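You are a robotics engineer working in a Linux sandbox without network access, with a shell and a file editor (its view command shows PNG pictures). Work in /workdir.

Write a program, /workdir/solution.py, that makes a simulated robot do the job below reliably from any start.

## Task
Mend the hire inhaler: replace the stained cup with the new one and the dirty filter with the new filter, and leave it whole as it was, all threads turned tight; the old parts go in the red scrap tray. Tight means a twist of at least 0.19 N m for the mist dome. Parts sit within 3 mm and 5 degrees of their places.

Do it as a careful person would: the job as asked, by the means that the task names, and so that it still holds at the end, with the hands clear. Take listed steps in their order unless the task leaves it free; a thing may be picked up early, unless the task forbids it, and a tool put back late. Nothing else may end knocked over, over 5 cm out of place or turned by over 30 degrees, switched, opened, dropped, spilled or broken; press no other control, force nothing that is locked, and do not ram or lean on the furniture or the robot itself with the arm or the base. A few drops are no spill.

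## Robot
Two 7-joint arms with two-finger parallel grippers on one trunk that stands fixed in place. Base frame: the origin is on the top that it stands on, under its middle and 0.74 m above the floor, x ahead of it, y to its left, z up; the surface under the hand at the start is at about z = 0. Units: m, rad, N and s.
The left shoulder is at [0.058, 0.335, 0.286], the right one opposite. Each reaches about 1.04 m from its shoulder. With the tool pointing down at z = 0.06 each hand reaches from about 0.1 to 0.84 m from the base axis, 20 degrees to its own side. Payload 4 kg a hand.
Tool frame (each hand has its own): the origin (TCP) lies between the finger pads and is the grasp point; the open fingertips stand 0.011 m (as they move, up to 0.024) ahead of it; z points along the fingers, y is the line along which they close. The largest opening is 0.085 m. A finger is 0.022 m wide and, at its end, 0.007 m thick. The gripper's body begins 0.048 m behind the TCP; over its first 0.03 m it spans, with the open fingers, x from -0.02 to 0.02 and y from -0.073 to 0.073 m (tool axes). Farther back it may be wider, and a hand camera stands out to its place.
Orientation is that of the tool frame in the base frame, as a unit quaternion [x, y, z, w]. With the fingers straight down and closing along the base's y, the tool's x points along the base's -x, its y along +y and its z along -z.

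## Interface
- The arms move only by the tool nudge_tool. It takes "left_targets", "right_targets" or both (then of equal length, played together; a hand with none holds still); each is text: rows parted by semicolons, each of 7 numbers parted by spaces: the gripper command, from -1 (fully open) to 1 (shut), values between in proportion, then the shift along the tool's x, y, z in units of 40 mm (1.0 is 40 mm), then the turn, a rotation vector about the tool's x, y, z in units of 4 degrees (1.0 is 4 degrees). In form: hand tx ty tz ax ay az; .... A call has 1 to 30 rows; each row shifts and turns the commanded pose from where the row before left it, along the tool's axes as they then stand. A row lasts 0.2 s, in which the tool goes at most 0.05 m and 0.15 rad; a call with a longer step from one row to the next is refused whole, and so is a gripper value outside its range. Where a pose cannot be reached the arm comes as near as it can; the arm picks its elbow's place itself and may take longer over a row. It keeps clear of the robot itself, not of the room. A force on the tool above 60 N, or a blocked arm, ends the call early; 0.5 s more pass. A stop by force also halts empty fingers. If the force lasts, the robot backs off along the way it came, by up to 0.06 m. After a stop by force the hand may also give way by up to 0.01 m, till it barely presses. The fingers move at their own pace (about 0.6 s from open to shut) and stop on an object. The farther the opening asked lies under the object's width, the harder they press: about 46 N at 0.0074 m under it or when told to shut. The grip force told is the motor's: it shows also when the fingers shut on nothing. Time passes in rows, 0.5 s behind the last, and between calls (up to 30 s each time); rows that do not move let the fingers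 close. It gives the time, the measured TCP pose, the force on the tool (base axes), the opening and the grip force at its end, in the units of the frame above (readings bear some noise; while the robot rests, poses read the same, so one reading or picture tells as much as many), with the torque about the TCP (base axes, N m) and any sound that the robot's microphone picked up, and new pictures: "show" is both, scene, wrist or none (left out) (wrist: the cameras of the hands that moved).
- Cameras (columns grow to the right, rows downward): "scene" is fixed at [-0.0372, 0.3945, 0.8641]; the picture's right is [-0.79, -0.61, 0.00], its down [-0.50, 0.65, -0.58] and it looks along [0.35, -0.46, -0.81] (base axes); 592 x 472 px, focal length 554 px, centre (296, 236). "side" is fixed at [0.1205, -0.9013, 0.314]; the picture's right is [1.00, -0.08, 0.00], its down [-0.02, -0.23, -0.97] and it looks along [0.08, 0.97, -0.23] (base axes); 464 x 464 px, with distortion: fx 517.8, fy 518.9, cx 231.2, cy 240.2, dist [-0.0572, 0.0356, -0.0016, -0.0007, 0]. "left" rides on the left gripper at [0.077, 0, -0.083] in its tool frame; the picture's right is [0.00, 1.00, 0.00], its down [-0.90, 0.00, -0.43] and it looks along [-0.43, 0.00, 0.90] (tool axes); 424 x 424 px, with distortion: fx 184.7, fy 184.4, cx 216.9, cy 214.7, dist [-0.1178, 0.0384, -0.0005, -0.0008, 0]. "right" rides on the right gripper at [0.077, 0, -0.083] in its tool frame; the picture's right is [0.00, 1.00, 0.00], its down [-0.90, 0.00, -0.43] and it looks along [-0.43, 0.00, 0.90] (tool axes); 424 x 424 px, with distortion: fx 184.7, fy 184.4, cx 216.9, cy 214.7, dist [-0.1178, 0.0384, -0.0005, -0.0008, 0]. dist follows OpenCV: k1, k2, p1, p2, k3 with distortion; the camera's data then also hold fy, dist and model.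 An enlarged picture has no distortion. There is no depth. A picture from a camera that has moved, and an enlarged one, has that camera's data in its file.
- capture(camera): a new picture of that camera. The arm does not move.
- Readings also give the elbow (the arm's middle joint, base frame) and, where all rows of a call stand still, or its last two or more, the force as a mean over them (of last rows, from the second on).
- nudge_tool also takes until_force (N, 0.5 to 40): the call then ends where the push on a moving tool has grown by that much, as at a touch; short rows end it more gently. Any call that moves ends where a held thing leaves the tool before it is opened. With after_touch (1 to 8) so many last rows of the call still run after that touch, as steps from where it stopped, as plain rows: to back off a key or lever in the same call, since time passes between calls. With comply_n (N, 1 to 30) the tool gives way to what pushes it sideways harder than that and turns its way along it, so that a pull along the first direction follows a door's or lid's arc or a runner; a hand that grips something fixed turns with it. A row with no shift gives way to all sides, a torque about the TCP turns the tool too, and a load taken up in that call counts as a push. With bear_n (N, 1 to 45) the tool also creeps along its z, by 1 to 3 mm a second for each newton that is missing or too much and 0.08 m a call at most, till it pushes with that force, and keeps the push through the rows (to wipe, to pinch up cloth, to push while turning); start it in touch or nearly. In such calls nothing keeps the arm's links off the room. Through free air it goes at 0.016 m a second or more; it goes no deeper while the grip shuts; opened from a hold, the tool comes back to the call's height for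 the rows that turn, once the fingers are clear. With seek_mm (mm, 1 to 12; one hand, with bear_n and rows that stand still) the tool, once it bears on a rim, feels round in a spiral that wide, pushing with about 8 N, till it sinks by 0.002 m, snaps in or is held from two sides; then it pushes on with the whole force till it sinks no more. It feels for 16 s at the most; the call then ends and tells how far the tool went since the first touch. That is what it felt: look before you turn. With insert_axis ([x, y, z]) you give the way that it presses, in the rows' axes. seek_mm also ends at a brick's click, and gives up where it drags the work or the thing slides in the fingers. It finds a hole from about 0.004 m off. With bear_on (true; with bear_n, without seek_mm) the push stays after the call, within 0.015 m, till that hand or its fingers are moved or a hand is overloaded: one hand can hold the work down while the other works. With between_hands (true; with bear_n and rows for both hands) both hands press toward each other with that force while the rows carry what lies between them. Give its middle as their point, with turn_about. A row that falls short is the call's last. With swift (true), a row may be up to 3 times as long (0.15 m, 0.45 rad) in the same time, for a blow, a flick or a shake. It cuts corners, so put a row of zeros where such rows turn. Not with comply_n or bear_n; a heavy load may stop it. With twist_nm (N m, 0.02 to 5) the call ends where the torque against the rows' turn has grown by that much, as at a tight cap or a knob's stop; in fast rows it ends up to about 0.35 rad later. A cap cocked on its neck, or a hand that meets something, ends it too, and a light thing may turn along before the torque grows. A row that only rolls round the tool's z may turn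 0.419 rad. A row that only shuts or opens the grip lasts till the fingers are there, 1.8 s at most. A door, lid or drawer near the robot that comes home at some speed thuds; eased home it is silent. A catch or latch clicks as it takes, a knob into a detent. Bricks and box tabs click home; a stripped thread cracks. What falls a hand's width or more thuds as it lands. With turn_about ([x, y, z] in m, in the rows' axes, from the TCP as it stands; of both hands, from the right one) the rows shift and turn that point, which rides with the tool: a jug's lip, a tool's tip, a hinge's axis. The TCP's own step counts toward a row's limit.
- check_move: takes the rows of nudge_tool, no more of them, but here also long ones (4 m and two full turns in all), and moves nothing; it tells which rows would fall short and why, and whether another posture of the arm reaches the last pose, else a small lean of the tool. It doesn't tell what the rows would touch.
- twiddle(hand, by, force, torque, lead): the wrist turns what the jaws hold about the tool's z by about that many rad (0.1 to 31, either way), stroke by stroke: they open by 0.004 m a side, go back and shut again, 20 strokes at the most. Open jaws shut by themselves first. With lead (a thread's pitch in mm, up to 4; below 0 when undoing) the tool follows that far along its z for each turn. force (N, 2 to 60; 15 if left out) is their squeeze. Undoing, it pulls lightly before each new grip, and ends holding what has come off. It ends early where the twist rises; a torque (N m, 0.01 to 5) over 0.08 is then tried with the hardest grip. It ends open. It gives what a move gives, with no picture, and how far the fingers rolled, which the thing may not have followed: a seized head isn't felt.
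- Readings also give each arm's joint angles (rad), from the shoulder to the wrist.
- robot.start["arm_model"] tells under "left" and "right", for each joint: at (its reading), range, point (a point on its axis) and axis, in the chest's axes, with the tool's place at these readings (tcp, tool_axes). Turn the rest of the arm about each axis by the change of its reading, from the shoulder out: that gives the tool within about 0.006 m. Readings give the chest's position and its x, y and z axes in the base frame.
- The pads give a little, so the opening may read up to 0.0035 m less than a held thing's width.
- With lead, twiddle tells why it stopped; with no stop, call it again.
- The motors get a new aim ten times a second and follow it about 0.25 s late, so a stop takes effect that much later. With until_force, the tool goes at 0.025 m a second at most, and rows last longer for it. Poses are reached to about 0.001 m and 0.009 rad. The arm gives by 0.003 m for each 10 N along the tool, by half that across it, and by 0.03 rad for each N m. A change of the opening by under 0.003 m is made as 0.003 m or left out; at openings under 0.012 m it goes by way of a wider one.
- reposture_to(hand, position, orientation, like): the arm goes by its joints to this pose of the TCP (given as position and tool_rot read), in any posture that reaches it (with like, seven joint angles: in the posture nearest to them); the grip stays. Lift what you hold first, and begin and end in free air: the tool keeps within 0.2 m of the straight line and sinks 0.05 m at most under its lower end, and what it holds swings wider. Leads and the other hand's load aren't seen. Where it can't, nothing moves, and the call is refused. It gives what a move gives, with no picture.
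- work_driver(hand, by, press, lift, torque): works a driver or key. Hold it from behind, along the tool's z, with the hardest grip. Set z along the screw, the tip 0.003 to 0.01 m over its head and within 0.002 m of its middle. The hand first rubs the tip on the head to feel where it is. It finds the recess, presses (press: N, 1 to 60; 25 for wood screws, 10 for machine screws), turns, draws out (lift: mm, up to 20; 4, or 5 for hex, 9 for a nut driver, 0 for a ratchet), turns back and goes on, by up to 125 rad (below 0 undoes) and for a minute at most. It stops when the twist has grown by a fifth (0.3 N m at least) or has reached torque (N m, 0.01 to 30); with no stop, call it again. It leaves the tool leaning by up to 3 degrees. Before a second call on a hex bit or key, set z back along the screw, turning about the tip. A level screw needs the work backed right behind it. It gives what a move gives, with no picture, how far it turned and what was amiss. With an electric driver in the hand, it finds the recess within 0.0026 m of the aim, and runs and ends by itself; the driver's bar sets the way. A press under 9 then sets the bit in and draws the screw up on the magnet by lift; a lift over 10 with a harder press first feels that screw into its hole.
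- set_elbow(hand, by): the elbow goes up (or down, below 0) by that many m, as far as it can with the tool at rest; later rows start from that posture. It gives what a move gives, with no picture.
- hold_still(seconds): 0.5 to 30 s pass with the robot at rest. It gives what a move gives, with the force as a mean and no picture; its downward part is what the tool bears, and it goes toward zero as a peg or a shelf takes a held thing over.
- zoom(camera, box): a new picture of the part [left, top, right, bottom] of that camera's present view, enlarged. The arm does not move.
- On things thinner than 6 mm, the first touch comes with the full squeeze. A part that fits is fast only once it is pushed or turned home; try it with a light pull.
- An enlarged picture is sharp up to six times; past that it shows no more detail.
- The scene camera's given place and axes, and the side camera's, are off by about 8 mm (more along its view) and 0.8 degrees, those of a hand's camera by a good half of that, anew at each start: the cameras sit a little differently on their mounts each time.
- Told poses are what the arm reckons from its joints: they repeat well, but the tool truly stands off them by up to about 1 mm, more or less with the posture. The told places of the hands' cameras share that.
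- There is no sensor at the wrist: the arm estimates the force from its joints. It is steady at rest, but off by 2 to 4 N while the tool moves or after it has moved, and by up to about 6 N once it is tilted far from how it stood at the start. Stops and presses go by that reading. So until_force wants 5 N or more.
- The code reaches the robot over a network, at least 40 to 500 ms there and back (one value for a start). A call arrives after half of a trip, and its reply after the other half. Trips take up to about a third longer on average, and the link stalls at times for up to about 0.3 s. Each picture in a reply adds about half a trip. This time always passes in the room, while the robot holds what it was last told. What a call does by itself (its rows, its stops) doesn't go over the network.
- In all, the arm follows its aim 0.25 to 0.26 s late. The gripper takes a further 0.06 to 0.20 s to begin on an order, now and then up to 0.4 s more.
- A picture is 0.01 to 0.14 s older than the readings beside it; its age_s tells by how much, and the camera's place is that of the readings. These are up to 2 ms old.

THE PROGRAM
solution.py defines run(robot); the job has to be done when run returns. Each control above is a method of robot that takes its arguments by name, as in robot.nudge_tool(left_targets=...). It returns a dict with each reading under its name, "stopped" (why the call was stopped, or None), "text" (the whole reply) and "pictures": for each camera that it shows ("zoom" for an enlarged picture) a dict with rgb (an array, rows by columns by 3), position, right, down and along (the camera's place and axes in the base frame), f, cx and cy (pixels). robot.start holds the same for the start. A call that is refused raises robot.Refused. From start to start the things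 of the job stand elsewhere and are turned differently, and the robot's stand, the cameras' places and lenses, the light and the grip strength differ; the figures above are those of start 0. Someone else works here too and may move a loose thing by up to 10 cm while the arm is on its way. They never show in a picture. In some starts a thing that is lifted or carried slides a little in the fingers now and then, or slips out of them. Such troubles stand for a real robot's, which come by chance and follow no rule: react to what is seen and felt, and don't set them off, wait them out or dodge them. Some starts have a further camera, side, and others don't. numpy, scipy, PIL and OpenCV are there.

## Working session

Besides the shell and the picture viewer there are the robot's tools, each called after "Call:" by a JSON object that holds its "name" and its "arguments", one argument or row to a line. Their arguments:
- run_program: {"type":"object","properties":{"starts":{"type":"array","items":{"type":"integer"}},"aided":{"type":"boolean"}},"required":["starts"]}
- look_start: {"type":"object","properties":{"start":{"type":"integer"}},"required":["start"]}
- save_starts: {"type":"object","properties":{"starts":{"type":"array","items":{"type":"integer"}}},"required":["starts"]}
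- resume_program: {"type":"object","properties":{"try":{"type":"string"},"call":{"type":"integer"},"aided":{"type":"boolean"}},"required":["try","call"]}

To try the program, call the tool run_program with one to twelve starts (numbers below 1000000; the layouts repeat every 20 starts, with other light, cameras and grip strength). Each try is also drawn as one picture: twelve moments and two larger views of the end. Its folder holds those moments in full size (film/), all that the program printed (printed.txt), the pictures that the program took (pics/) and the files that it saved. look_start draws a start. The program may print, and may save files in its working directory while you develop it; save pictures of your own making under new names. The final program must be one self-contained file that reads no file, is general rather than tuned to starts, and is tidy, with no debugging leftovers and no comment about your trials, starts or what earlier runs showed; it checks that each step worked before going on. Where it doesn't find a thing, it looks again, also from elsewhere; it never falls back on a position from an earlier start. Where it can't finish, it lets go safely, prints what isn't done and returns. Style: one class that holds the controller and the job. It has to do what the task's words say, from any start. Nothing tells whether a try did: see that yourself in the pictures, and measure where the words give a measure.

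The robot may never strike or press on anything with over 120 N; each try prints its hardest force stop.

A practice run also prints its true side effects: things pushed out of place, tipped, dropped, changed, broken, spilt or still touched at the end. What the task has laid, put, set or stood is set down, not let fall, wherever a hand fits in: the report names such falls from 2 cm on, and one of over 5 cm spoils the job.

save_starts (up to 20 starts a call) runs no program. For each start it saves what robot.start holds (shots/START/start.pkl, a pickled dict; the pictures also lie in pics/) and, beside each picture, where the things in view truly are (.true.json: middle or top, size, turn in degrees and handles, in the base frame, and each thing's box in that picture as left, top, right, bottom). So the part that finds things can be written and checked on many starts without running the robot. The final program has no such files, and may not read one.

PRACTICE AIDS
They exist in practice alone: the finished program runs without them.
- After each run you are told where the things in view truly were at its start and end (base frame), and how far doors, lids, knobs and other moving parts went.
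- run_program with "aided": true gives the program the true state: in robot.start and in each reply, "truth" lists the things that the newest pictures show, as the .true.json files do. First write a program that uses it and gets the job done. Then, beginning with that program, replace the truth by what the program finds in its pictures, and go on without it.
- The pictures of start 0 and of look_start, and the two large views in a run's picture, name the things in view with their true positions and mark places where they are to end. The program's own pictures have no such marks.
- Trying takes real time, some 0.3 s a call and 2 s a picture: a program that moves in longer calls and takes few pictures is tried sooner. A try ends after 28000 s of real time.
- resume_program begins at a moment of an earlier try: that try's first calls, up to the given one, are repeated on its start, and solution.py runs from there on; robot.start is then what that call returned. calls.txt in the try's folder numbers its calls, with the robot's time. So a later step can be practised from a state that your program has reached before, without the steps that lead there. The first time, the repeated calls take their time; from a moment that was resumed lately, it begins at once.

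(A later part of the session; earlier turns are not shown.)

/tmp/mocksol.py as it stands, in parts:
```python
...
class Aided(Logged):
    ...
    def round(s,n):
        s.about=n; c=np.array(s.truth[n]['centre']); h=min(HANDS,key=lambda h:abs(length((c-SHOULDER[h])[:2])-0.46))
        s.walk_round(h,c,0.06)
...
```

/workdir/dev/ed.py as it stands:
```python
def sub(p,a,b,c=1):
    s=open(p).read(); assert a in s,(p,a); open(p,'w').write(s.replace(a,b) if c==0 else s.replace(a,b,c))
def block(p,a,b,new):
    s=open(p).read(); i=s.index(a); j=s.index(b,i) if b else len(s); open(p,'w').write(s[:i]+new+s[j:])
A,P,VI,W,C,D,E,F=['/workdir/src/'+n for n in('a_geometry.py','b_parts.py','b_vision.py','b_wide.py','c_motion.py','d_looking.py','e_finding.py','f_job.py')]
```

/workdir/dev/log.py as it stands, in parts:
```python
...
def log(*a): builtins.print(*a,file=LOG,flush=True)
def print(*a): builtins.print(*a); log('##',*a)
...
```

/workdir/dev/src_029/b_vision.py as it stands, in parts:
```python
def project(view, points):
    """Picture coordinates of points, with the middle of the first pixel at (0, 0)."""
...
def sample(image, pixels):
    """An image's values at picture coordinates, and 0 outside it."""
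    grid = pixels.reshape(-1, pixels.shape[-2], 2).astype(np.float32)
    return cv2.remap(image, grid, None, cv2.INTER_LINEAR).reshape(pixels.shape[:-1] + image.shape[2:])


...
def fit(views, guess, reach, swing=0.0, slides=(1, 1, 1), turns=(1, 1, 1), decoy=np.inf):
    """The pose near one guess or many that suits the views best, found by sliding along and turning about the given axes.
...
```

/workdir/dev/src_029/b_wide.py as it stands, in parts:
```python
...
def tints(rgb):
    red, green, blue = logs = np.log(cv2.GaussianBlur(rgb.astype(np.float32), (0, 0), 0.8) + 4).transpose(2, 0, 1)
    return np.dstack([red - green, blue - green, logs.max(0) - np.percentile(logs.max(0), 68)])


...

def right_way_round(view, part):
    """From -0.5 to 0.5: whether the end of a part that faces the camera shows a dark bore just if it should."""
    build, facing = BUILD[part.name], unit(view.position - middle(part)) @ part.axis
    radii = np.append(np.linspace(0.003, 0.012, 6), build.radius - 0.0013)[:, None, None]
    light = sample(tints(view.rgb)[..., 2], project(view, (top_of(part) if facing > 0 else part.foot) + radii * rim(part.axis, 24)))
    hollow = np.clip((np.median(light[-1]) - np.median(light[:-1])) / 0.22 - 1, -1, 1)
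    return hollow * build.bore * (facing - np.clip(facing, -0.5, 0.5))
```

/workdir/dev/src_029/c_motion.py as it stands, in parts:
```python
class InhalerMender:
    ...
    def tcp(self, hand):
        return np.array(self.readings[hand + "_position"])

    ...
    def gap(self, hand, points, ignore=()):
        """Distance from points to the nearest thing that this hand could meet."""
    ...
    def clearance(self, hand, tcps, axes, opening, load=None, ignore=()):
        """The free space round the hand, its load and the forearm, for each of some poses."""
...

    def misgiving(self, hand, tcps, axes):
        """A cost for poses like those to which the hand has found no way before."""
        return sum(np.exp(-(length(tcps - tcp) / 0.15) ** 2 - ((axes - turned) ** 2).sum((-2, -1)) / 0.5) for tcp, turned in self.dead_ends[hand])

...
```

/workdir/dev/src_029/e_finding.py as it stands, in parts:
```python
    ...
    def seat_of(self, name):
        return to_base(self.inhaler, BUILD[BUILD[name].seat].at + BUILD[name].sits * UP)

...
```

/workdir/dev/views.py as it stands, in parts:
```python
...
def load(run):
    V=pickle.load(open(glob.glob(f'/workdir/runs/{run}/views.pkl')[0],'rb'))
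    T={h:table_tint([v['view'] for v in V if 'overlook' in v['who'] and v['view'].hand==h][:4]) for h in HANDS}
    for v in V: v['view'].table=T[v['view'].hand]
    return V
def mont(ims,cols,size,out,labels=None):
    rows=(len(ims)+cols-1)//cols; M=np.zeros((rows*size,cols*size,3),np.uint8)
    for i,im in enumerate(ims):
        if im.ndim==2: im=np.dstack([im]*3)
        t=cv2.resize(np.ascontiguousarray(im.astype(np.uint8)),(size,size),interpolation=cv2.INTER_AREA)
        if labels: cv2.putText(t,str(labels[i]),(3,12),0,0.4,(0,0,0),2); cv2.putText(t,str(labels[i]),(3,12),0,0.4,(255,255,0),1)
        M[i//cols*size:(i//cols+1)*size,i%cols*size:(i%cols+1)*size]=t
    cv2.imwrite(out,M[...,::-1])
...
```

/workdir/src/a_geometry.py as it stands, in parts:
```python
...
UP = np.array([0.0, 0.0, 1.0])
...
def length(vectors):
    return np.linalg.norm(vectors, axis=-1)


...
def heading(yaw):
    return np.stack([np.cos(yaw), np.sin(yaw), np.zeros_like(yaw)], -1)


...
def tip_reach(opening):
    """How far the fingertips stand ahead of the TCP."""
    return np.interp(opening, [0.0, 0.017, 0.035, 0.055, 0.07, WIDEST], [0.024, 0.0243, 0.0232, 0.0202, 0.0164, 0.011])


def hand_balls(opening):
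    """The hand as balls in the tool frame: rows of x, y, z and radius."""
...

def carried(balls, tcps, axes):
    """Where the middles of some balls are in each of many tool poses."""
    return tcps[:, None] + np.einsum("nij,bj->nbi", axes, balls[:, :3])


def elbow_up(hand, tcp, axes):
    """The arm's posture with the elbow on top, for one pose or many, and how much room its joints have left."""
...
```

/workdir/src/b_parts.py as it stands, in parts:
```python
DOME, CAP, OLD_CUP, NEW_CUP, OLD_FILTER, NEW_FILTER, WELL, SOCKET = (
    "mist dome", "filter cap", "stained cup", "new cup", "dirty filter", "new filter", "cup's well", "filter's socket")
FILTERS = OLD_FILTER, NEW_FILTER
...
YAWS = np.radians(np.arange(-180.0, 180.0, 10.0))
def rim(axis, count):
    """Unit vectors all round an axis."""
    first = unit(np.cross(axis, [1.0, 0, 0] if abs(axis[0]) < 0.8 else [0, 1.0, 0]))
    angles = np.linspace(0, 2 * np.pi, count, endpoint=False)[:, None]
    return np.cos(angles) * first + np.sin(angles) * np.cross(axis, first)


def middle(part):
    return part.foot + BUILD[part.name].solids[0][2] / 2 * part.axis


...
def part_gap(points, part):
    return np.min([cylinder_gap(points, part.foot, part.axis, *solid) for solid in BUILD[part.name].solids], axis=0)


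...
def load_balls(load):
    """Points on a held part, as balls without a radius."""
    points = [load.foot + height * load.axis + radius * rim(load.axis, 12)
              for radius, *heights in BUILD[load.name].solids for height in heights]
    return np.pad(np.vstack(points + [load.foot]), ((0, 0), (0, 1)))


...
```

```bash
cd /workdir && sed -n 378,396p runs/031_start211/log.txt | grep -E 'FIT|SHARE|##|picture'| cut -c1-200; echo; for f in runs/02[68]*/log.txt runs/031*/log.txt; do grep -A1 -E 'FIT .*/find (dirty|new) filter' $f | grep -B1 SHARE | grep -v '^--' | paste - - | sed -E 's/.*find (dirty|new) filter (m=[0-9.]+).*err (.*)SHARE/\1 \2 \3/' | sed "s|^|$(basename $(dirname $f)) |"; done | awk '!s[$1 $2 $NF]++' | cut -c1-110 | head -70
```

```text
420    picture 82 scrap/find/find/look_over/overlook
423    picture 83 scrap/find/find/look_over/overlook
428    picture 84 scrap/find/find/walk_round
431    picture 85 scrap/find/find/walk_round
434    picture 86 scrap/find/find/walk_round
   FIT find/find dirty filter m=1.24 moved [0.2769 0.1518 0.0285] tilt 179 err ([-140.9, 3.1, 118.4], 0)
   SHARE 0.53
   FIT find/end_for_end dirty filter m=1.24 moved [0.0, -0.0, -0.1] tilt 1 err ([-141.0, 3.0, 118.3], 0)
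## FOUND dirty filter (array([0.277, 0.152, 0.014]), array([0., 0., 1.])) true ([0.389, 0.02, 0.078], 0)

026_start100 dirty m=1.13 ([0.3, -0.2, -0.3], 90)	    0.85
026_start100 new m=0.71 ([30.3, -101.8, 83.0], 39)	    0.08
026_start100 new m=0.90 ([29.4, -101.9, 83.0], 39)	    0.49
026_start100 new m=0.88 ([27.9, -104.7, 52.5], 0)	    0.01
026_start100 new m=0.88 ([26.2, -104.1, 62.3], 0)	    0.48
026_start100 new m=0.89 ([25.2, -104.3, 62.7], 0)	    0.5
026_start100 new m=0.70 ([20.8, -101.2, 55.1], 0)	    0.4
026_start100 new m=0.86 ([25.9, -106.0, 61.3], 0)	    0.42
026_start100 new m=0.71 ([28.0, -105.0, 52.3], 0)	    0.02
026_start100 new m=0.87 ([26.5, -103.8, 62.1], 0)	    0.47
026_start100 new m=0.90 ([26.4, -104.9, 52.8], 0)	    0.06
026_start100 new m=0.91 ([26.5, -104.1, 63.2], 0)	    0.56
026_start101 dirty m=0.70 ([49.5, -74.3, 32.7], 0)	    0.0
026_start101 dirty m=1.22 ([1.0, 0.2, 0.0], 0)	    0.27
026_start101 new m=1.27 ([-0.1, -0.2, -0.5], 90)	    0.89
026_start103 dirty m=1.35 ([-0.2, -0.1, -0.6], 49)	    0.93
026_start103 new m=1.33 ([-0.6, -0.5, 0.1], 90)	    0.98
026_start104 dirty m=0.86 ([0.7, 1.3, -0.7], 0)	    0.57
026_start104 dirty m=0.89 ([0.6, 1.0, -0.8], 0)	    0.54
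026_start104 dirty m=0.91 ([0.5, 1.3, -1.0], 0)	    0.5
026_start104 dirty m=0.88 ([0.1, 1.2, -0.8], 0)	    0.56
026_start104 dirty m=0.92 ([0.3, 1.1, -0.8], 0)	    0.55
026_start105 new m=1.25 ([-1.5, 0.1, -0.3], 90)	    0.99
026_start106 new m=0.92 None	    0.52
026_start108 dirty m=0.92 ([-0.6, 0.3, -1.0], 0)	    0.64
026_start108 new m=1.30 ([0.3, -0.1, -0.6], 90)	    0.99
026_start109 new m=1.40 ([0.0, -0.1, -0.1], 90)	    0.98
026_start111 dirty m=1.12 ([0.2, -0.7, -0.1], 90)	    0.87
026_start111 new m=1.27 ([0.3, -0.6, -0.3], 0)	    0.54
028_start100 dirty m=1.11 ([0.2, -0.4, 0.1], 90)	    0.9
028_start100 new m=0.86 ([-1.6, 1.0, 1.4], 90)	    0.93
028_start100 new m=1.37 ([0.5, 0.2, -0.6], 90)	    0.98
028_start101 dirty m=1.36 None	    0.76
028_start101 new m=1.24 None	    0.88
028_start103 dirty m=1.19 ([0.0, -0.3, 0.7], 90)	    0.92
028_start103 new m=1.36 ([0.3, -0.2, -0.7], 90)	    0.88
028_start103 new m=1.30 ([0.6, -0.1, -1.4], 90)	    0.99
028_start104 dirty m=1.17 ([0.1, 0.2, -0.7], 0)	    0.67
028_start105 new m=1.29 None	    0.99
028_start108 dirty m=0.76 ([-0.9, -0.2, 0.2], 90)	    0.47
028_start108 dirty m=0.84 ([-0.5, -0.1, -0.0], 90)	    0.46
028_start108 dirty m=0.85 ([-17.0, 62.8, -53.9], 90)	    0.54
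028_start108 dirty m=0.91 ([-78.4, -9.6, -31.2], 90)	    0.63
028_start108 dirty m=0.76 ([-0.8, -0.3, -0.8], 90)	    0.48
028_start108 dirty m=0.87 ([-16.5, 63.2, -53.2], 90)	    0.57
028_start108 dirty m=0.80 ([-0.4, -0.0, 0.1], 90)	    0.88
028_start108 dirty m=0.71 ([-22.0, 59.4, -59.8], 90)	    0.79
028_start108 dirty m=0.87 ([-78.4, -8.9, -31.2], 90)	    0.27
028_start108 dirty m=0.76 ([-0.4, -0.0, 0.8], 90)	    0.9
028_start108 dirty m=0.86 ([-15.1, 63.7, -56.0], 90)	    0.58
028_start108 dirty m=0.80 ([-0.5, 0.0, 0.1], 90)	    0.49
028_start108 dirty m=0.90 ([-79.3, -7.9, -31.6], 90)	    0.61
028_start108 dirty m=0.80 ([-0.7, -0.1, 0.1], 90)	    0.92
028_start108 dirty m=0.87 ([-16.0, 62.3, -53.3], 90)	    0.3
028_start112 dirty m=1.24 ([-0.1, -0.0, -0.6], 0)	    0.42
028_start113 new m=0.94 ([0.9, 0.7, 0.5], 90)	    0.87
028_start116 dirty m=1.27 ([-0.2, -0.3, 0.2], 90)	    0.98
028_start116 new m=0.94 ([0.1, 0.2, -0.3], 0)	    0.78
028_start117 new m=0.74 ([63.0, -14.9, -30.1], 0)	    0.35
028_start117 new m=0.97 ([-23.7, 36.6, 57.2], 0)	    0.0
028_start117 new m=0.91 ([67.1, -10.2, -23.2], 0)	    0.48
028_start117 new m=0.87 ([67.9, -11.3, -19.7], 0)	    0.67
028_start117 new m=0.94 ([0.0, -0.0, 0.1], 0)	    0.66
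028_start117 new m=0.72 ([68.6, -10.8, -32.2], 0)	    0.03
028_start117 new m=0.72 ([62.7, -15.0, -30.7], 0)	    0.37
028_start117 new m=0.91 ([67.8, -11.9, -22.4], 0)	    0.59
028_start117 new m=0.95 ([0.1, 0.3, -0.2], 0)	    0.69
028_start117 new m=0.93 ([67.3, -10.1, -22.8], 0)	    0.5
031_start105 new m=1.25 ([-1.6, -0.0, -0.6], 90)	    0.99
031_start108 dirty m=0.93 ([-0.4, 0.3, -0.3], 90)	    0.88
```

```bash
cd /workdir && F='s/ T=\[[^]]*\]//; s/ gf=[^ ]*//; s/(install|put_dome_on).take_for_seat.//'; sed -n 468,486p runs/031_start209/log.txt | sed -E "$F" | cut -c1-230; echo; awk '$1>=612 && $1<=633' runs/028_start101/log.txt | sed -E "$F" | cut -c1-230; cd dev; cat > t2.py <<'EOF'
from views import *
V=load('031_start211')
for i in (8,30,80,84): print(i,V[i]['who'],{k:p.foot.round(3).tolist() for k,p in V[i]['parts'].items()},V[i]['points'])
W=load('031_start206'); X=load('031_start209')
for i in (82,83,84,87,88): t=W[i]['truth'][DOME]; print(i,t['centre'],t['tilt'],W[i]['view'].tcp)
print({k:(p.foot,p.axis) for k,p in X[107]['parts'].items()})
mont([V[i]['view'].rgb for i in (84,85,86)]+[W[i]['view'].rgb for i in (82,83,84)]+[X[i]['view'].rgb for i in (105,106,107)],3,330,'/tmp/m.png')
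EOF
OMP_NUM_THREADS=1 python3 t2.py
```

```text
## FOUND new filter (array([0.372, 0.202, 0.009]), array([-0.08,  1.  ,  0.01])) true ([0.372, 0.203, 0.009], 90)
516 stand_free/aim_at/examine/peer/travel t=997 l p=[0.3852 0.1211 0.1449] y=95.3 l=17.5 F=[8.2, 0.8, 6.1] o=0.0307 q=[0.4, 0.3, 0.0, 2.1, -0.5, 0.6, -1.6]  
517    picture 107 stand_free/aim_at/examine/peer
   FIT examine/recognise new filter m=1.69 moved [0.3, 0.9, -0.1] tilt 90 err ([-0.7, 0.5, 0.7], 90)
519 stand_free/grasp/travel t=1001 l p=[0.3648 0.2148 0.0606] y=94.5 l=45.1 F=[-1.6, -1.0, 1.1] o=0.0301 q=[-0.7, 0.8, -0.4, 2.3, -1.0, 0.5, -0.3]  
520 stand_free/grasp t=1002 l p=[0.3714 0.2152 0.0474] y=94.4 l=45.0 F=[-1.0, 0.3, 0.3] o=0.0301 q=[-0.7, 0.9, -0.4, 2.3, -1.0, 0.5, -0.3]  
521    picture 108 stand_free/grasp
   FIT grasp/recognise new filter m=1.23 moved [1.2, -0.3, -1.2] tilt 90 err ([0.8, 0.2, -0.3], 90)
522 stand_free/grasp t=1004 l p=[0.371  0.2166 0.0457] y=94.4 l=45.0 F=[-2.1, 0.3, 0.0] o=0.0301 q=[-0.7, 0.9, -0.4, 2.3, -1.0, 0.5, -0.3]  
523 stand_free/grasp/lower t=1006 l p=[0.3712 0.2161 0.0254] y=94.4 l=45.0 F=[-0.8, 0.3, 1.2] o=0.0301 q=[-0.7, 0.9, -0.5, 2.3, -1.1, 0.4, -0.2] {'until_force': 7} 
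524 stand_free/grasp/set_jaws t=1008 l p=[0.3712 0.2162 0.0256] y=94.4 l=44.9 F=[-0.7, 0.6, 1.7] o=0.0127 q=[-0.7, 0.9, -0.5, 2.3, -1.1, 0.4, -0.2]  
525 stand_free/lift/rise t=1009 l p=[0.3714 0.2165 0.0376] y=94.4 l=44.9 F=[-1.0, 0.3, -0.2] o=0.0127 q=[-0.7, 0.9, -0.5, 2.3, -1.1, 0.5, -0.3]  
527 stand_free/park/is_bare/peer/travel t=1017 l p=[0.4377 0.3444 0.1287] y=-91.6 l=-8.8 F=[-0.6, 0.1, 1.9] o=0.0127 q=[-0.8, 0.6, -0.9, 2.0, 0.4, 0.8, 1.3]  
528 stand_free/park/is_bare/peer/travel t=1020 l p=[0.4057 0.3045 0.0684] y=-119.9 l=-17.2 F=[0.0, 1.5, 2.1] o=0.0127 q=[-0.8, 0.9, -1.0, 2.0, 0.6, 0.8, 1.6]  
529    picture 109 stand_free/park/is_bare/peer
531 stand_free/park/set_down/travel t=1023 l p=[0.3887 0.2749 0.0676] y=-120.0 l=-44.6 F=[-0.2, 2.2, 1.2] o=0.0127 q=[-0.9, 1.2, -1.1, 1.8, 0.4, 1.1, 1.9]  
532 stand_free/park/set_down t=1024 l p=[0.388  0.2742 0.0596] y=-120.0 l=-44.7 F=[-0.5, 1.9, 2.7] o=0.0127 q=[-0.9, 1.2, -1.1, 1.8, 0.4, 1.1, 1.9]  
533 stand_free/park/set_down/lower t=1026 l p=[0.3883 0.2744 0.0276] y=-120.0 l=-44.6 F=[-1.1, 1.8, 2.8] o=0.0127 q=[-0.9, 1.3, -1.0, 1.8, 0.4, 1.0, 1.9] {'until_force': 6} ["stopped in row 10 (left hand): the force on the tool ch
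534 stand_free/park/set_down/lower/gives_way t=1028 l p=[0.3884 0.2746 0.0275] y=-120.0 l=-44.8 F=[-1.2, 2.3, 9.1] o=0.0127 q=[-0.9, 1.3, -1.0, 1.8, 0.4, 1.0, 1.9]  

612 put_cap_on/take_for_seat/stand_free/aim_at/examine/peer/travel t=1160 r p=[ 0.3176 -0.1091  0.0587] y=90.1 l=-16.9 F=[1.4, -2.5, 1.2] o=0.0473 q=[0.0, 0.6, -0.6, 2.3, 0.4, 0.2, 0.6]  
613    picture 122 put_cap_on/take_for_seat/stand_free/aim_at/examine/peer
614 put_cap_on/take_for_seat/stand_free/grasp/travel t=1166 r p=[ 0.3185 -0.1085  0.0591] y=90.1 l=-16.9 F=[0.3, -2.2, 0.9] o=0.0473 q=[0.3, 0.5, -0.3, 2.3, -0.7, 0.2, 1.7] {'by': 0.2} ['right hand out of reach, approached as far 
615 put_cap_on/take_for_seat/stand_free/grasp/travel/unfold/rise t=1170 r p=[ 0.3178 -0.1104  0.3704] y=90.0 l=-17.2 F=[0.5, -1.0, 1.2] o=0.0473 q=[0.4, -0.1, -0.0, 1.8, -0.3, 1.3, 1.2]  
616 put_cap_on/take_for_seat/stand_free/grasp/travel/unfold t=1175 r p=[ 0.4186 -0.5498  0.3699] y=-31.6 l=-0.0 F=[0.0, -1.6, -0.3] o=0.0473 q=[-0.5, 0.3, 0.0, 1.4, -0.0, 1.5, 0.0]  
617 put_cap_on/take_for_seat/stand_free/grasp/travel/unfold t=1176 r p=[ 0.4183 -0.5489  0.3395] y=-31.5 l=0.0 F=[-0.2, -3.1, 2.1] o=0.0473 q=[-0.5, 0.3, 0.0, 1.4, -0.0, 1.4, 0.0]  
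619 put_cap_on/take_for_seat/stand_free/aim_at/examine/peer/travel t=1202 l p=[ 0.3103 -0.1093  0.2355] y=79.7 l=-17.2 F=[1.1, 0.0, 0.3] o=0.0473 q=[1.3, 0.7, 0.3, 1.1, 0.0, 1.6, -2.5]  
620 put_cap_on/take_for_seat/stand_free/aim_at/examine/peer/travel t=1204 l p=[ 0.3102 -0.1085  0.0585] y=79.9 l=-17.1 F=[0.2, 0.0, 1.0] o=0.0473 q=[1.3, 0.9, 0.2, 1.3, -0.0, 1.2, -2.5]  
621    picture 123 put_cap_on/take_for_seat/stand_free/aim_at/examine/peer
623 put_cap_on/take_for_seat/stand_free/grasp/travel t=1208 l p=[ 0.3162 -0.0701  0.0772] y=80.2 l=-52.7 F=[-1.8, -0.3, 0.7] o=0.0473 q=[1.4, 1.3, 0.4, 0.8, 0.1, 1.9, -2.5]  
624 put_cap_on/take_for_seat/stand_free/grasp t=1208 l p=[ 0.3156 -0.0698  0.0623] y=80.2 l=-52.7 F=[0.9, -1.4, 2.3] o=0.0473 q=[1.4, 1.3, 0.4, 0.8, 0.1, 1.8, -2.5]  
625    picture 124 put_cap_on/take_for_seat/stand_free/grasp
626 put_cap_on/take_for_seat/stand_free/grasp t=1210 l p=[ 0.3171 -0.0697  0.0606] y=80.2 l=-52.7 F=[-0.3, -1.6, 2.0] o=0.0473 q=[1.4, 1.3, 0.4, 0.8, 0.1, 1.8, -2.5]  
627 put_cap_on/take_for_seat/stand_free/grasp/lower t=1213 l p=[ 0.3165 -0.0697  0.025 ] y=80.2 l=-52.7 F=[0.7, -0.5, 0.6] o=0.0473 q=[1.4, 1.4, 0.4, 0.8, 0.1, 1.8, -2.6] {'until_force': 7} 
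628 put_cap_on/take_for_seat/stand_free/grasp/set_jaws t=1214 l p=[ 0.3165 -0.0698  0.0252] y=80.2 l=-52.7 F=[0.7, -0.5, 1.0] o=0.0331 q=[1.4, 1.4, 0.4, 0.8, 0.1, 1.8, -2.6]  
629 put_cap_on/take_for_seat/stand_free/lift/rise t=1215 l p=[ 0.3165 -0.07    0.0371] y=80.2 l=-52.7 F=[-0.6, -1.5, -0.3] o=0.0331 q=[1.4, 1.3, 0.4, 0.8, 0.1, 1.8, -2.5]  
631 put_cap_on/take_for_seat/stand_free/park/is_bare/peer/travel t=1220 l p=[ 0.3045 -0.2059  0.1123] y=49.9 l=17.3 F=[0.1, 1.3, -1.8] o=0.0331 q=[0.9, 0.8, -0.2, 1.4, -0.2, 0.9, -1.8]  
632    picture 125 put_cap_on/take_for_seat/stand_free/park/is_bare/peer
8 survey/calibrate {'dirty filter': [0.382, 0.026, 0.052], 'filter cap': [0.382, 0.026, 0.055], 'mist dome': [0.376, 0.13, 0.062], 'stained cup': [0.376, 0.13, 0.052], 'new cup': [0.428, -0.058, 0.0], 'new filter': [0.284, 0.146, 0.0]} [[0.38 0.03 0.09]
 [0.38 0.13 0.15]]
30 scrap/grasp {'dirty filter': [0.385, 0.03, 0.052], 'filter cap': [0.385, 0.03, 0.055], 'stained cup': [0.378, 0.134, 0.052], 'new cup': [0.428, -0.054, 0.0], 'new filter': [0.276, 0.15, 0.0], 'mist dome': [0.38, 0.279, 0.0]} [array([0.38, 0.13, 0.05]), array([0.38, 0.13, 0.09])]
80 scrap/find/find/look_over/overlook {'new filter': [0.276, 0.15, 0.0], 'stained cup': [0.438, -0.21, 0.004], 'filter cap': [0.24, 0.008, 0.031], 'new cup': [0.379, 0.135, 0.052], 'mist dome': [0.379, 0.135, 0.062]} None
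84 scrap/find/find/walk_round {'new filter': [0.276, 0.15, 0.0], 'stained cup': [0.438, -0.21, 0.004], 'filter cap': [0.24, 0.008, 0.031], 'new cup': [0.379, 0.135, 0.052], 'mist dome': [0.379, 0.135, 0.062]} [0.3  0.15 0.01]
82 [0.161, 0.041, 0.03] 107 [0.17 0.04 0.1 ]
83 [0.242, 0.1, 0.051] 138 [0.24 0.1  0.09]
84 [0.251, 0.1, 0.058] 106 [0.24 0.1  0.09]
87 [0.176, 0.098, 0.029] 106 [0.09 0.1  0.11]
88 [0.176, 0.098, 0.029] 106 [0.1  0.1  0.11]
{'stained cup': (array([ 0.4 , -0.21,  0.  ]), array([0., 0., 1.])), 'filter cap': (array([ 0.24, -0.08,  0.  ]), array([0., 0., 1.])), 'new cup': (array([0.39, 0.11, 0.05]), array([0., 0., 1.])), 'mist dome': (array([0.39, 0.11, 0.06]), array([0., 0., 1.])), 'dirty filter': (array([ 0.39, -0.14,  0.01]), array([-0.18, -0.98,  0.  ])), 'new filter': (array([0.37, 0.19, 0.01]), array([-0.08,  1.  ,  0.01]))}
```

View /tmp/m.png

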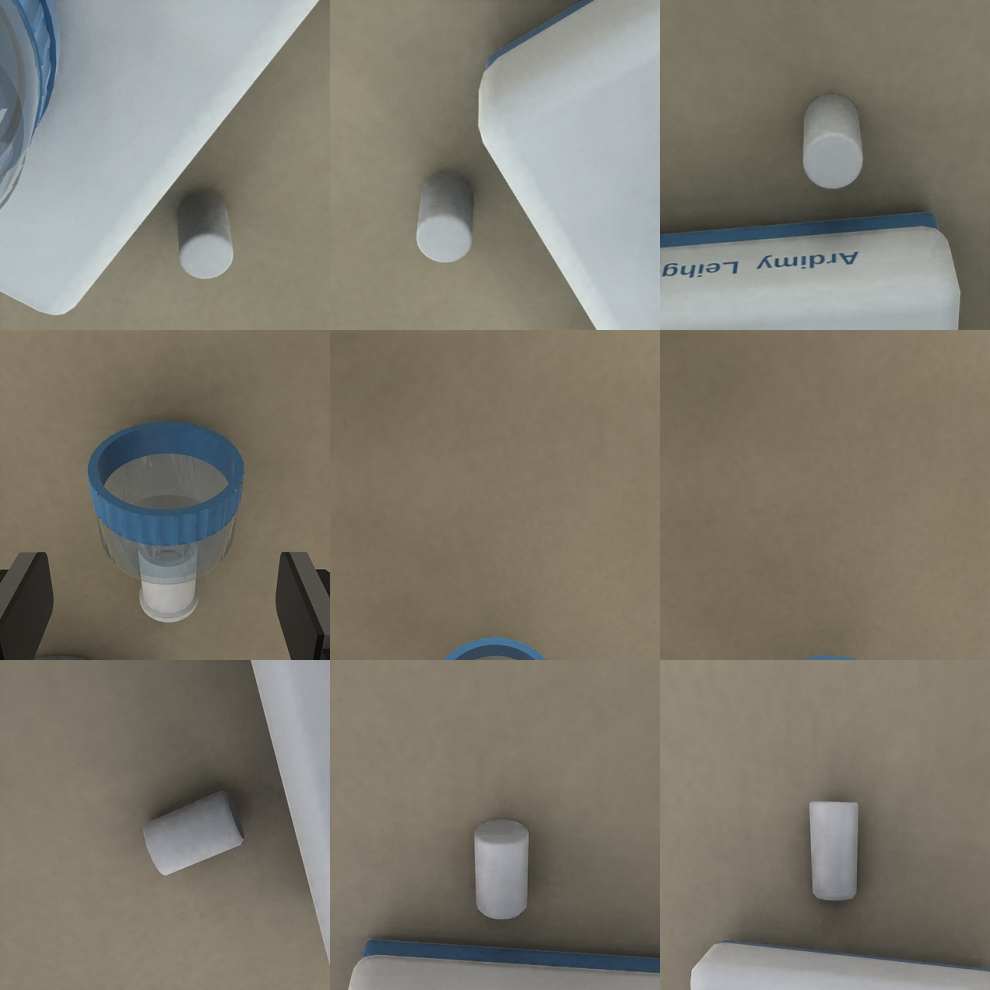

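```bash
cd /workdir/dev && cat > t3.py <<'EOF'
from views import *
V=load('028_start101')
for i in range(112,126):
    v=V[i]; print(i,v['n'],v['who'][-40:],'mouthpiece' in v['fresh'] and v['truth']['mouthpiece']['tilt'],v['view'].tcp.round(3).tolist())
print(V[125]['truth']['mouthpiece'])
for f in sorted(glob.glob('/workdir/runs/02[68]_*/views.pkl')+glob.glob('/workdir/runs/031_*/views.pkl')):
    run=f.split('/')[3]; V=load(run); seen=set()
    for i in range(len(V)-3):
        vs=V[i:i+3]
        if all('walk_round' in v['who'] and np.allclose(v['points'],vs[0]['points']) for v in vs):
            for n in FILTERS:
                t=vs[-1]['truth'].get(n)
                if t and any(n in v['fresh'] for v in vs) and length((t['centre']-vs[0]['points'])[:2])<0.04 and (n,*np.round(t['centre'],2)) not in seen:
                    seen.add((n,*np.round(t['centre'],2))); c=np.array(t['centre']); views=[v['view'] for v in vs]
                    tl=np.radians(t['tilt']); top=c+UP*min(0.014/max(abs(np.cos(tl)),1e-3),0.0085/max(abs(np.sin(tl)),1e-3))
                    pts=top+0.002*rim(UP,8)
                    b=[np.median(sample(tints(v.rgb)[...,2],project(v,pts))) for v in views]
                    print(run,n,c.round(3),t['tilt'],np.round(b,2),'max %.2f'%max(b),flush=True)
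EOF
OMP_NUM_THREADS=1 python3 t3.py > /tmp/o; head -15 /tmp/o; tail -n +16 /tmp/o | sort -k2,2 | awk '{print $2,$NF,$0}' | sort -k1,1 -k2,2n | cut -d' ' -f3- 
```

```text
112 548 ke_for_seat/stand_free/park/is_bare/peer False [0.213, 0.164, 0.087]
113 559 _for_seat/stand_free/aim_at/examine/peer False [0.159, 0.207, 0.036]
114 563 install/take_for_seat/stand_free/grasp False [0.186, 0.239, 0.048]
115 575 ke_for_seat/stand_free/park/is_bare/peer False [0.278, 0.27, 0.112]
116 586 nstall/take_for_seat/aim_at/examine/peer False [0.186, 0.165, 0.075]
117 590 install/take_for_seat/grasp False [0.199, 0.24, 0.059]
118 597 install/insert/measure_seat/peer False [0.282, -0.052, 0.111]
119 598 install/insert/measure_load False [0.282, -0.052, 0.111]
120 603 install/insert/measure_load False [0.331, 0.007, 0.105]
121 610 install/check_seated/examine/peer False [0.281, -0.052, 0.127]
122 613 _for_seat/stand_free/aim_at/examine/peer False [0.318, -0.109, 0.059]
123 621 _for_seat/stand_free/aim_at/examine/peer False [0.31, -0.108, 0.058]
124 625 ut_cap_on/take_for_seat/stand_free/grasp False [0.316, -0.07, 0.062]
125 632 ke_for_seat/stand_free/park/is_bare/peer 2 [0.304, -0.206, 0.112]
{'name': 'mouthpiece', 'centre': [0.33, 0.111, 0.127], 'size': [0.029, 0.029, 0.04], 'yaw': -174.0, 'tilt': 2, 'foot_top_z': [0.106, 0.147]}
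026_start101 dirty filter [0.33 0.01 0.07] 0 [-0.9 -0.9 -0.9] max -0.90
031_start211 dirty filter [0.39 0.02 0.08] 0 [-0.88 -0.87 -0.87] max -0.87
031_start213 dirty filter [ 0.28 -0.04  0.06] 90 [-0.87 -0.83 -0.89] max -0.83
028_start116 dirty filter [ 0.39 -0.19  0.06] 90 [-0.81 -0.82 -0.84] max -0.81
031_start209 dirty filter [ 0.38 -0.02  0.06] 90 [-0.8  -0.85 -0.85] max -0.80
026_start103 dirty filter [ 0.2  -0.02  0.07] 49 [-0.77 -0.98 -0.76] max -0.76
026_start104 dirty filter [ 0.32 -0.06  0.01] 0 [-0.82 -0.68 -1.  ] max -0.68
026_start108 dirty filter [ 0.35 -0.05  0.01] 0 [-0.64 -0.64 -0.92] max -0.64
031_start108 dirty filter [ 0.31 -0.15  0.01] 90 [-0.61 -0.61 -0.61] max -0.61
031_start219 dirty filter [ 0.4  -0.14  0.07] 50 [-0.81 -0.59 -0.7 ] max -0.59
028_start112 dirty filter [ 0.38 -0.19  0.01] 0 [-0.57 -0.58 -0.57] max -0.57
031_start218 dirty filter [ 0.34 -0.13  0.01] 90 [-0.56 -0.57 -0.63] max -0.56
028_start103 dirty filter [ 0.23 -0.13  0.01] 90 [-0.54 -0.57 -0.57] max -0.54
026_start100 dirty filter [ 0.28 -0.17  0.01] 90 [-0.52 -0.55 -0.53] max -0.52
026_start111 dirty filter [ 0.41 -0.12  0.01] 90 [-0.52 -0.57 -0.56] max -0.52
031_start202 dirty filter [ 0.24 -0.08  0.01] 0 [-0.52 -0.53 -0.59] max -0.52
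028_start104 dirty filter [ 0.33 -0.08  0.01] 0 [-0.56 -0.51 -0.73] max -0.51
028_start100 dirty filter [ 0.29 -0.17  0.01] 90 [-0.49 -0.49 -0.48] max -0.48
031_start110 dirty filter [ 0.29 -0.35  0.01] 90 [-0.51 -0.5  -0.48] max -0.48
031_start207 dirty filter [ 0.34 -0.03  0.07] 14 [-0.27 -0.35 -0.34] max -0.27
026_start100 dirty filter [ 0.33 -0.04  0.07] 12 [-0.17 -0.2  -0.31] max -0.17
031_start202 dirty filter [0.3  0.01 0.07] 12 [-0.02 -0.42 -0.32] max -0.02
028_start108 dirty filter [ 0.36 -0.05  0.01] 90 [-0.79 -0.75  0.02] max 0.02
028_start117 new filter [0.28 0.1  0.07] 0 [-0.07 -0.04 -0.04] max -0.04
031_start117 new filter [0.28 0.1  0.07] 0 [-0.07 -0.03 -0.04] max -0.03
026_start100 new filter [0.31 0.06 0.15] 39 [0. 0. 0.] max 0.00
031_start110 new filter [ 0.26 -0.02  0.07] 0 [-0.08  0.04 -0.03] max 0.04
028_start116 new filter [ 0.36 -0.14  0.07] 0 [ 0.04 -0.01  0.06] max 0.06
028_start100 new filter [0.36 0.09 0.06] 90 [ 0.07 -0.02 -0.01] max 0.07
028_start113 new filter [ 0.23 -0.07  0.01] 90 [ 0.09  0.09 -0.22] max 0.09
031_start206 new filter [0.36 0.01 0.06] 90 [0.14 0.1  0.1 ] max 0.14
028_start103 new filter [0.06 0.16 0.01] 90 [0.14 0.14 0.15] max 0.15
031_start202 new filter [0.11 0.06 0.01] 90 [0.15 0.16 0.16] max 0.16
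031_start209 new filter [0.37 0.2  0.01] 90 [0.09 0.12 0.17] max 0.17
026_start111 new filter [0.28 0.15 0.01] 0 [0.09 0.15 0.19] max 0.19
031_start219 new filter [0.35 0.06 0.01] 0 [0.04 0.18 0.19] max 0.19
026_start108 new filter [0.25 0.14 0.01] 90 [0.06 0.17 0.2 ] max 0.20
031_start202 new filter [0.25 0.27 0.01] 0 [0.2  0.21 0.21] max 0.21
031_start207 new filter [0.23 0.03 0.01] 90 [-0.11 -0.07  0.21] max 0.21
031_start211 new filter [0.28 0.15 0.01] 0 [-0.02 -0.01  0.21] max 0.21
026_start101 new filter [0.33 0.2  0.01] 90 [0.13 0.23 0.21] max 0.23
026_start105 new filter [0.17 0.17 0.01] 90 [0.2  0.19 0.23] max 0.23
026_start109 new filter [0.44 0.21 0.01] 90 [0.22 0.23 0.23] max 0.23
031_start105 new filter [0.17 0.18 0.01] 90 [0.2  0.2  0.23] max 0.23
026_start103 new filter [ 0.18 -0.12  0.01] 90 [0.24 0.23 0.19] max 0.24
028_start103 new filter [0.11 0.07 0.01] 90 [-0.02  0.24  0.25] max 0.25
031_start108 new filter [0.23 0.19 0.01] 90 [0.22 0.25 0.24] max 0.25
028_start100 new filter [ 0.2  -0.08  0.01] 90 [0.26 0.27 0.24] max 0.27
```

```bash
cd /workdir/dev && python3 - <<'EOF'
from ed import *
sub(W,'def right_way_round(view, part):','''def looks_clean(views, part):
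    """Whether a filter is light on its upper side, where it doesn't shade itself."""
    upward = middle(part) + np.linspace(0, 0.016, 17)[:, None] * UP
    patch = upward[part_gap(upward, part) < -0.0015][-1] + 0.002 * rim(UP, 8)
    return np.median([sample(tints(view.rgb)[..., 2], project(view, patch)) for view in views]) > -0.27


def right_way_round(view, part):''')
EOF
cat > t3.py <<'EOF'
from views import *
import re
for f in sorted(glob.glob('/workdir/runs/028_*/views.pkl')+glob.glob('/workdir/runs/031_*/views.pkl')):
    run=f.split('/')[3]; V=load(run); seen=set()
    for i in range(len(V)-3):
        vs=V[i:i+3]
        if all('walk_round' in v['who'] and np.allclose(v['points'],vs[0]['points']) for v in vs):
            for n in FILTERS:
                t=vs[-1]['truth'].get(n)
                if t and any(n in v['fresh'] for v in vs) and length((t['centre']-vs[0]['points'])[:2])<0.04 and (n,*np.round(t['centre'],2)) not in seen:
                    seen.add((n,*np.round(t['centre'],2))); c=np.array(t['centre']); views=[v['view'] for v in vs]
                    tl=np.radians(t['tilt']); ax=np.cos(tl)*UP+np.sin(tl)*heading(YAWS)
                    part=fit(views,Record(name=n,foot=c-0.014*ax,axis=ax),0.002,0.1)
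                    upward = middle(part) + np.linspace(0, 0.016, 17)[:, None] * UP
                    patch = upward[part_gap(upward, part) < -0.0015][-1] + 0.002 * rim(UP, 8)
                    print(n[:3],'%.2f'%np.median([sample(tints(view.rgb)[..., 2], project(view, patch)) for view in views]),looks_clean(views,part),flush=True)
EOF
OMP_NUM_THREADS=1 python3 t3.py | sort -k1,1 -k2,2n | tr '\n' ';'; cd ..; python3 - <<'EOF'
import glob,re,numpy as np
for f in sorted(glob.glob('runs/028*/log.txt')+glob.glob('runs/031*/log.txt')):
    for l in open(f):
        m=re.match(r'(\d+) (\S*travel) t=\d+ (.) p=(\[.*?\]) y=\S+ l=(\S+) F=(\[.*?\])',l)
        if m and np.linalg.norm(eval(m[6]))>6.2: print(f.split('/')[1],m[1],m[2][-45:],m[4],m[5],m[6])
EOF
grep -n 'clearance(' src/*.py; sed -n '/def clear_routes/,/def unfold/p' src/c_motion.py
```

```text
dir -0.87 False;dir -0.87 False;dir -0.84 False;dir -0.83 False;dir -0.76 False;dir -0.72 False;dir -0.61 False;dir -0.57 False;dir -0.57 False;dir -0.56 False;dir -0.56 False;dir -0.53 False;dir -0.51 False;dir -0.50 False;dir -0.37 False;dir -0.34 False;new -0.05 True;new -0.04 True;new -0.04 True;new -0.02 True;new -0.01 True;new 0.02 True;new 0.04 True;new 0.08 True;new 0.12 True;new 0.12 True;new 0.14 True;new 0.15 True;new 0.17 True;new 0.18 True;new 0.21 True;new 0.22 True;new 0.22 True;new 0.27 True;028_start101 533 or_seat/stand_free/aim_at/examine/peer/travel [0.3241 0.1291 0.1474] -0.4 [11.0, 0.8, 13.2]
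028_start113 504 or_seat/stand_free/aim_at/examine/peer/travel [ 0.2895 -0.0307  0.0864] 17.4 [-2.4, 4.2, 16.3]
031_start206 385 _for_seat/stand_free/park/is_bare/peer/travel [0.2376 0.1    0.0904] 0.2 [0.0, -1.1, 6.4]
031_start209 516 or_seat/stand_free/aim_at/examine/peer/travel [0.3852 0.1211 0.1449] 17.5 [8.2, 0.8, 6.1]
src/c_motion.py:172:    def clearance(self, hand, tcps, axes, opening, load=None, ignore=()):
src/c_motion.py:182:    def own_clearance(self, hand, tcps, axes):
src/c_motion.py:185:        free = self.clearance(hand, tcps, axes, max(self.opening(hand), self.asked[hand]), load)
src/c_motion.py:197:        free = np.minimum(*(self.clearance(hand, stop, axes, opening, None, (*ignore, "other arm")) for stop in stops))
src/c_motion.py:211:        end_free = self.own_clearance(hand, end_tcps, end_axes) - 0.002
src/c_motion.py:218:            return arm.room.min() > least_room and arm.flex.min() > least_flex and all(self.own_clearance(hand, tcps, turned) > wanted)
src/d_looking.py:35:                    + 30 * np.maximum(0.015 - self.own_clearance(hand, tcps, turned), 0) + 30 * np.maximum(lowest - tcps[:, 2], 0)
src/f_job.py:98:                free = self.clearance(hand, tcps, kind.axes, 0.0, None, (part.name, "other arm"))
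    def clear_routes(self, hand, tcp, axes):
        """Routes by way of two stops that touch nothing: the short and roomy ones first, then the narrow ones."""
        ends = np.array([stance_of(hand, self.tcp(hand), self.axes(hand)), stance_of(hand, tcp, axes)])
        rolled = -SIDE[hand] * self.readings[hand + "_joint angles"][6]
        ends[0, 2] = rolled + wrap(ends[0, 2] - rolled)
        end_tcps, end_axes = pose_of(hand, ends)
        end_free = self.own_clearance(hand, end_tcps, end_axes) - 0.002
        end_arm = elbow_up(hand, end_tcps, end_axes)
        least_room, least_flex = min(0.0, *end_arm.room - 0.01), min(0.3, *end_arm.flex * 0.7)

        def passable(start, end, count, wanted):
            tcps, turned = pose_of(hand, np.linspace(start, end, count))
            arm, wanted = elbow_up(hand, tcps, turned), np.minimum(wanted, (end_free + 0.1 * length(tcps[:, None] - end_tcps)).min(1))
            return arm.room.min() > least_room and arm.flex.min() > least_flex and all(self.own_clearance(hand, tcps, turned) > wanted)

        stops = ends[:, None] + DETOURS
        leaving, arriving = pose_of(hand, stops)[0]
        leg, lowest = leaving[:, None] - arriving, np.minimum.outer(leaving[:, 2], arriving[:, 2])
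        detours = abs(DETOURS) @ [2, 1, 0.2, 0.5, 1]
        for wanted in (0.018, 0.005):
            costs = length(leg) + np.add.outer(detours, detours) + 20 * length(leg[..., :2]) * np.maximum(0.15 - lowest, 0)
            for _ in range(200):
                first, last = np.unravel_index(costs.argmin(), costs.shape)
                stances = np.array([ends[0], stops[0, first], stops[1, last], ends[1]])
                if costs[first, last] == np.inf:
                    break
                costs[first] += 0.02 if passable(*stances[:2], 12, wanted) else np.inf
                costs[:, last] += 0.02 if passable(*stances[2:], 12, wanted) else np.inf
                if costs[first, last] < np.inf and passable(*stances[1:3], 40, wanted):
                    tcps, turned = pose_of(hand, np.linspace(stances[:-1], stances[1:], 30, axis=1).reshape(-1, 5))
                    tcps[0], turned[0], tcps[-1], turned[-1] = *self.aim[hand], tcp, axes
                    yield tcps, turned
                costs[first, last] = np.inf

    def travel(self, hand, tcp, axes):
        """Takes the hand to a pose by a clear route; where none is in reach, it mends the arm's posture and tries again."""
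        self.touching[hand] = False
        for tries in range(3):
            if tries == 2 and self.resting(OTHER[hand]) and not self.resting(hand):
                self.unfold(hand)
            elif tries:
                self.call("set_elbow", hand=hand, by=0.2)
                self.reckon(hand)
            for _, (tcps, turned) in zip(range(8), self.clear_routes(hand, tcp, axes)):
                if self.in_reach(hand, *paced(tcps, turned, 30)):
                    if self.follow(hand, *paced(tcps, turned)):
                        return
                    break
        self.dead_ends[hand].append((tcp, axes))
        raise RuntimeError(f"the {hand} hand finds no clear way")

    def unfold(self, hand):
```

```bash
cd /workdir/dev && python3 - <<'EOF'
from ed import *
sub(W,'> -0.27\n','> -0.2\n')
sub(A,'def carried(balls, tcps, axes):','''def swept_balls(opening):
    """The space that the fingertips pass through as they shut from that opening."""
    return np.array([(0, y / 2, tip_reach(abs(y)) - 0.009, 0.011) for y in np.linspace(-0.8, 0.8, 7) * opening])


def carried(balls, tcps, axes):''')
block(C,'    def clearance(self, hand','    def misgiving(','''    def clearance(self, hand, tcps, axes, balls, ignore=()):
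        """The free space round the forearm and some balls that ride with the tool, for each of some poses."""
        arm = elbow_up(hand, tcps, axes)
        forearm = arm.wrist[:, None] + np.array([0.25, 0.5, 0.75, 1.0])[:, None] * (arm.elbow - arm.wrist)[:, None]
        radii = np.append(balls[:, 3], [0.055] * 4)
        return (self.gap(hand, np.concatenate([carried(balls, tcps, axes), forearm], 1), ignore) - radii).min(1)

    def own_clearance(self, hand, tcps, axes):
        """The free space round the hand and what is between its jaws. A filter also keeps from over the open mouthpiece."""
        load, opening = self.held[hand], max(self.opening(hand), self.asked[hand])
        free = self.clearance(hand, tcps, axes, np.vstack([hand_balls(opening), load_balls(load) if load else swept_balls(opening)]))
        if load and load.name in FILTERS:
            free = np.minimum(free, length((tcps - self.seat_of(DOME))[:, :2]) - 0.02)
        return free

''')
sub(C,'self.clearance(hand, stop, axes, opening, None, (*ignore','self.clearance(hand, stop, axes, hand_balls(opening), (*ignore')
sub(F,'self.clearance(hand, tcps, kind.axes, 0.0, None, (part','self.clearance(hand, tcps, kind.axes, hand_balls(0.0), (part')
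EOF
cd ..; F='s/ T=\[[^]]*\]//; s/ gf=[^ ]*//; s/(install|put_dome_on).take_for_seat.//'; for r in 117 110 202 219; do echo == $r; grep -nE -B4 'Trouble: the (new filter is not where|left hand finds)' runs/031_start$r/log.txt | sed -E "$F" | cut -c1-260; done
```

```text
== 117
472-523 grasp/travel t=1028 r p=[0.2855 0.1007 0.1242] y=60.1 l=0.3 F=[-1.0, -0.3, 0.2] o=0.0296 q=[0.6, 0.8, -0.8, 1.6, 0.6, 1.0, -0.6]  
473-524 grasp t=1029 r p=[0.2856 0.1008 0.1094] y=60.1 l=0.1 F=[-0.2, 1.6, 1.3] o=0.0296 q=[0.6, 0.8, -0.8, 1.6, 0.7, 1.0, -0.6]  
474-525    picture 114 grasp
475-   FIT grasp/recognise new filter m=0.34 moved [-1.7, 0.5, 0.0] tilt 0 err ([-1.9, 1.0, 2.0], 0)
476:## Trouble: the new filter is not where it was.
--
562-629 grasp/travel t=1264 r p=[0.2855 0.1007 0.1237] y=60.2 l=0.2 F=[-0.1, 0.8, 1.3] o=0.0304 q=[0.6, 0.8, -0.8, 1.6, 0.7, 1.1, -0.6]  
563-630 grasp t=1265 r p=[0.2859 0.1006 0.1088] y=60.1 l=-0.2 F=[0.6, 1.2, 2.2] o=0.0304 q=[0.6, 0.8, -0.8, 1.6, 0.7, 1.0, -0.6]  
564-631    picture 142 grasp
565-   FIT grasp/recognise new filter m=0.35 moved [-2.1, 0.1, -0.0] tilt 0 err ([-2.1, 0.4, 2.0], 0)
566:## Trouble: the new filter is not where it was.
== 110
538-598 grasp/travel t=1341 r p=[ 0.2616 -0.0171  0.124 ] y=139.9 l=-0.1 F=[-0.7, 0.3, -0.2] o=0.0304 q=[0.2, 0.7, -1.2, 2.0, 0.8, 1.0, 0.6]  
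539-599 grasp t=1342 r p=[ 0.2619 -0.0174  0.1084] y=139.9 l=-0.3 F=[-2.0, 0.9, 0.7] o=0.0304 q=[0.3, 0.8, -1.1, 2.0, 0.9, 1.0, 0.6]  
540-600    picture 120 grasp
541-   FIT grasp/recognise new filter m=0.22 moved [-0.0, -4.9, -0.0] tilt 0 err ([0.1, -6.0, 2.0], 0)
542:## Trouble: the new filter is not where it was.
== 202
434-476 grasp/travel t=929 l p=[0.2621 0.3246 0.0747] y=-0.0 l=15.1 F=[-0.2, 2.7, 1.7] o=0.0304 q=[-0.1, 0.4, -0.1, 2.4, 0.1, 0.6, -0.1]  
435-477 grasp t=930 l p=[0.262  0.3252 0.0592] y=-0.0 l=15.1 F=[-2.6, 2.4, 1.4] o=0.0304 q=[-0.1, 0.5, -0.1, 2.4, 0.1, 0.6, -0.1]  
436-478    picture 92 grasp
437-   FIT grasp/recognise new filter m=0.04 moved [2.5, 0.3, -0.7] tilt 0 err ([6.4, -50.7, -1.6], 0)
438:## Trouble: the new filter is not where it was.
== 219
253-288 stand_free/park/set_down/travel t=566 l p=[0.3207 0.2469 0.0879] y=40.2 l=-17.2 F=[1.5, -0.5, -0.5] o=0.0353 q=[1.0, 0.3, 0.4, 2.5, 0.6, 0.3, -1.8] {'by': 0.2} ['left hand out of reach, approached as far as the arm can: row 1']
254-289 stand_free/park/set_down/travel/unfold/rise t=572 l p=[0.3204 0.2465 0.3705] y=40.2 l=-17.1 F=[1.5, -1.1, -1.1] o=0.0353 q=[0.9, -0.2, 0.2, 1.9, 0.3, 1.4, -1.4]  
255-290 stand_free/park/set_down/travel/unfold t=577 l p=[0.4181 0.5498 0.3702] y=31.6 l=-0.2 F=[1.4, -0.9, 1.4] o=0.0353 q=[-0.5, 0.3, 0.0, 1.4, -0.0, 1.5, 0.0]  
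256-291 stand_free/park/set_down/travel/unfold t=578 l p=[0.4184 0.5495 0.3403] y=31.6 l=0.3 F=[2.6, 0.9, -0.3] o=0.0353 q=[-0.5, 0.3, 0.0, 1.4, -0.0, 1.4, 0.0]  
257:## Trouble: the left hand finds no clear way.
--
260-295 let_go/park/set_down/travel t=592 l p=[0.2647 0.1324 0.0682] y=-100.1 l=-17.5 F=[-0.7, 0.8, 0.2] o=0.0353 q=[0.1, 0.5, -0.5, 2.5, -0.5, 0.2, 1.8] {'by': 0.2} ['left hand out of reach, approached as far as the arm can: row 1']
261-296 let_go/park/set_down/travel/unfold/rise t=596 l p=[0.2653 0.1322 0.3706] y=-100.1 l=-17.4 F=[1.2, -1.8, 1.7] o=0.0353 q=[0.1, -0.2, -0.3, 1.8, -0.3, 1.4, 1.4]  
262-297 let_go/park/set_down/travel/unfold t=601 l p=[0.4183 0.5496 0.3707] y=31.4 l=-0.1 F=[2.8, -1.5, 0.7] o=0.0353 q=[-0.5, 0.3, 0.0, 1.4, -0.0, 1.5, 0.0]  
263-298 let_go/park/set_down/travel/unfold t=602 l p=[0.4178 0.5497 0.3392] y=31.4 l=-0.1 F=[0.9, -1.0, 0.0] o=0.0353 q=[-0.5, 0.3, 0.0, 1.5, -0.0, 1.4, 0.0]  
264:## Trouble: the left hand finds no clear way.
```

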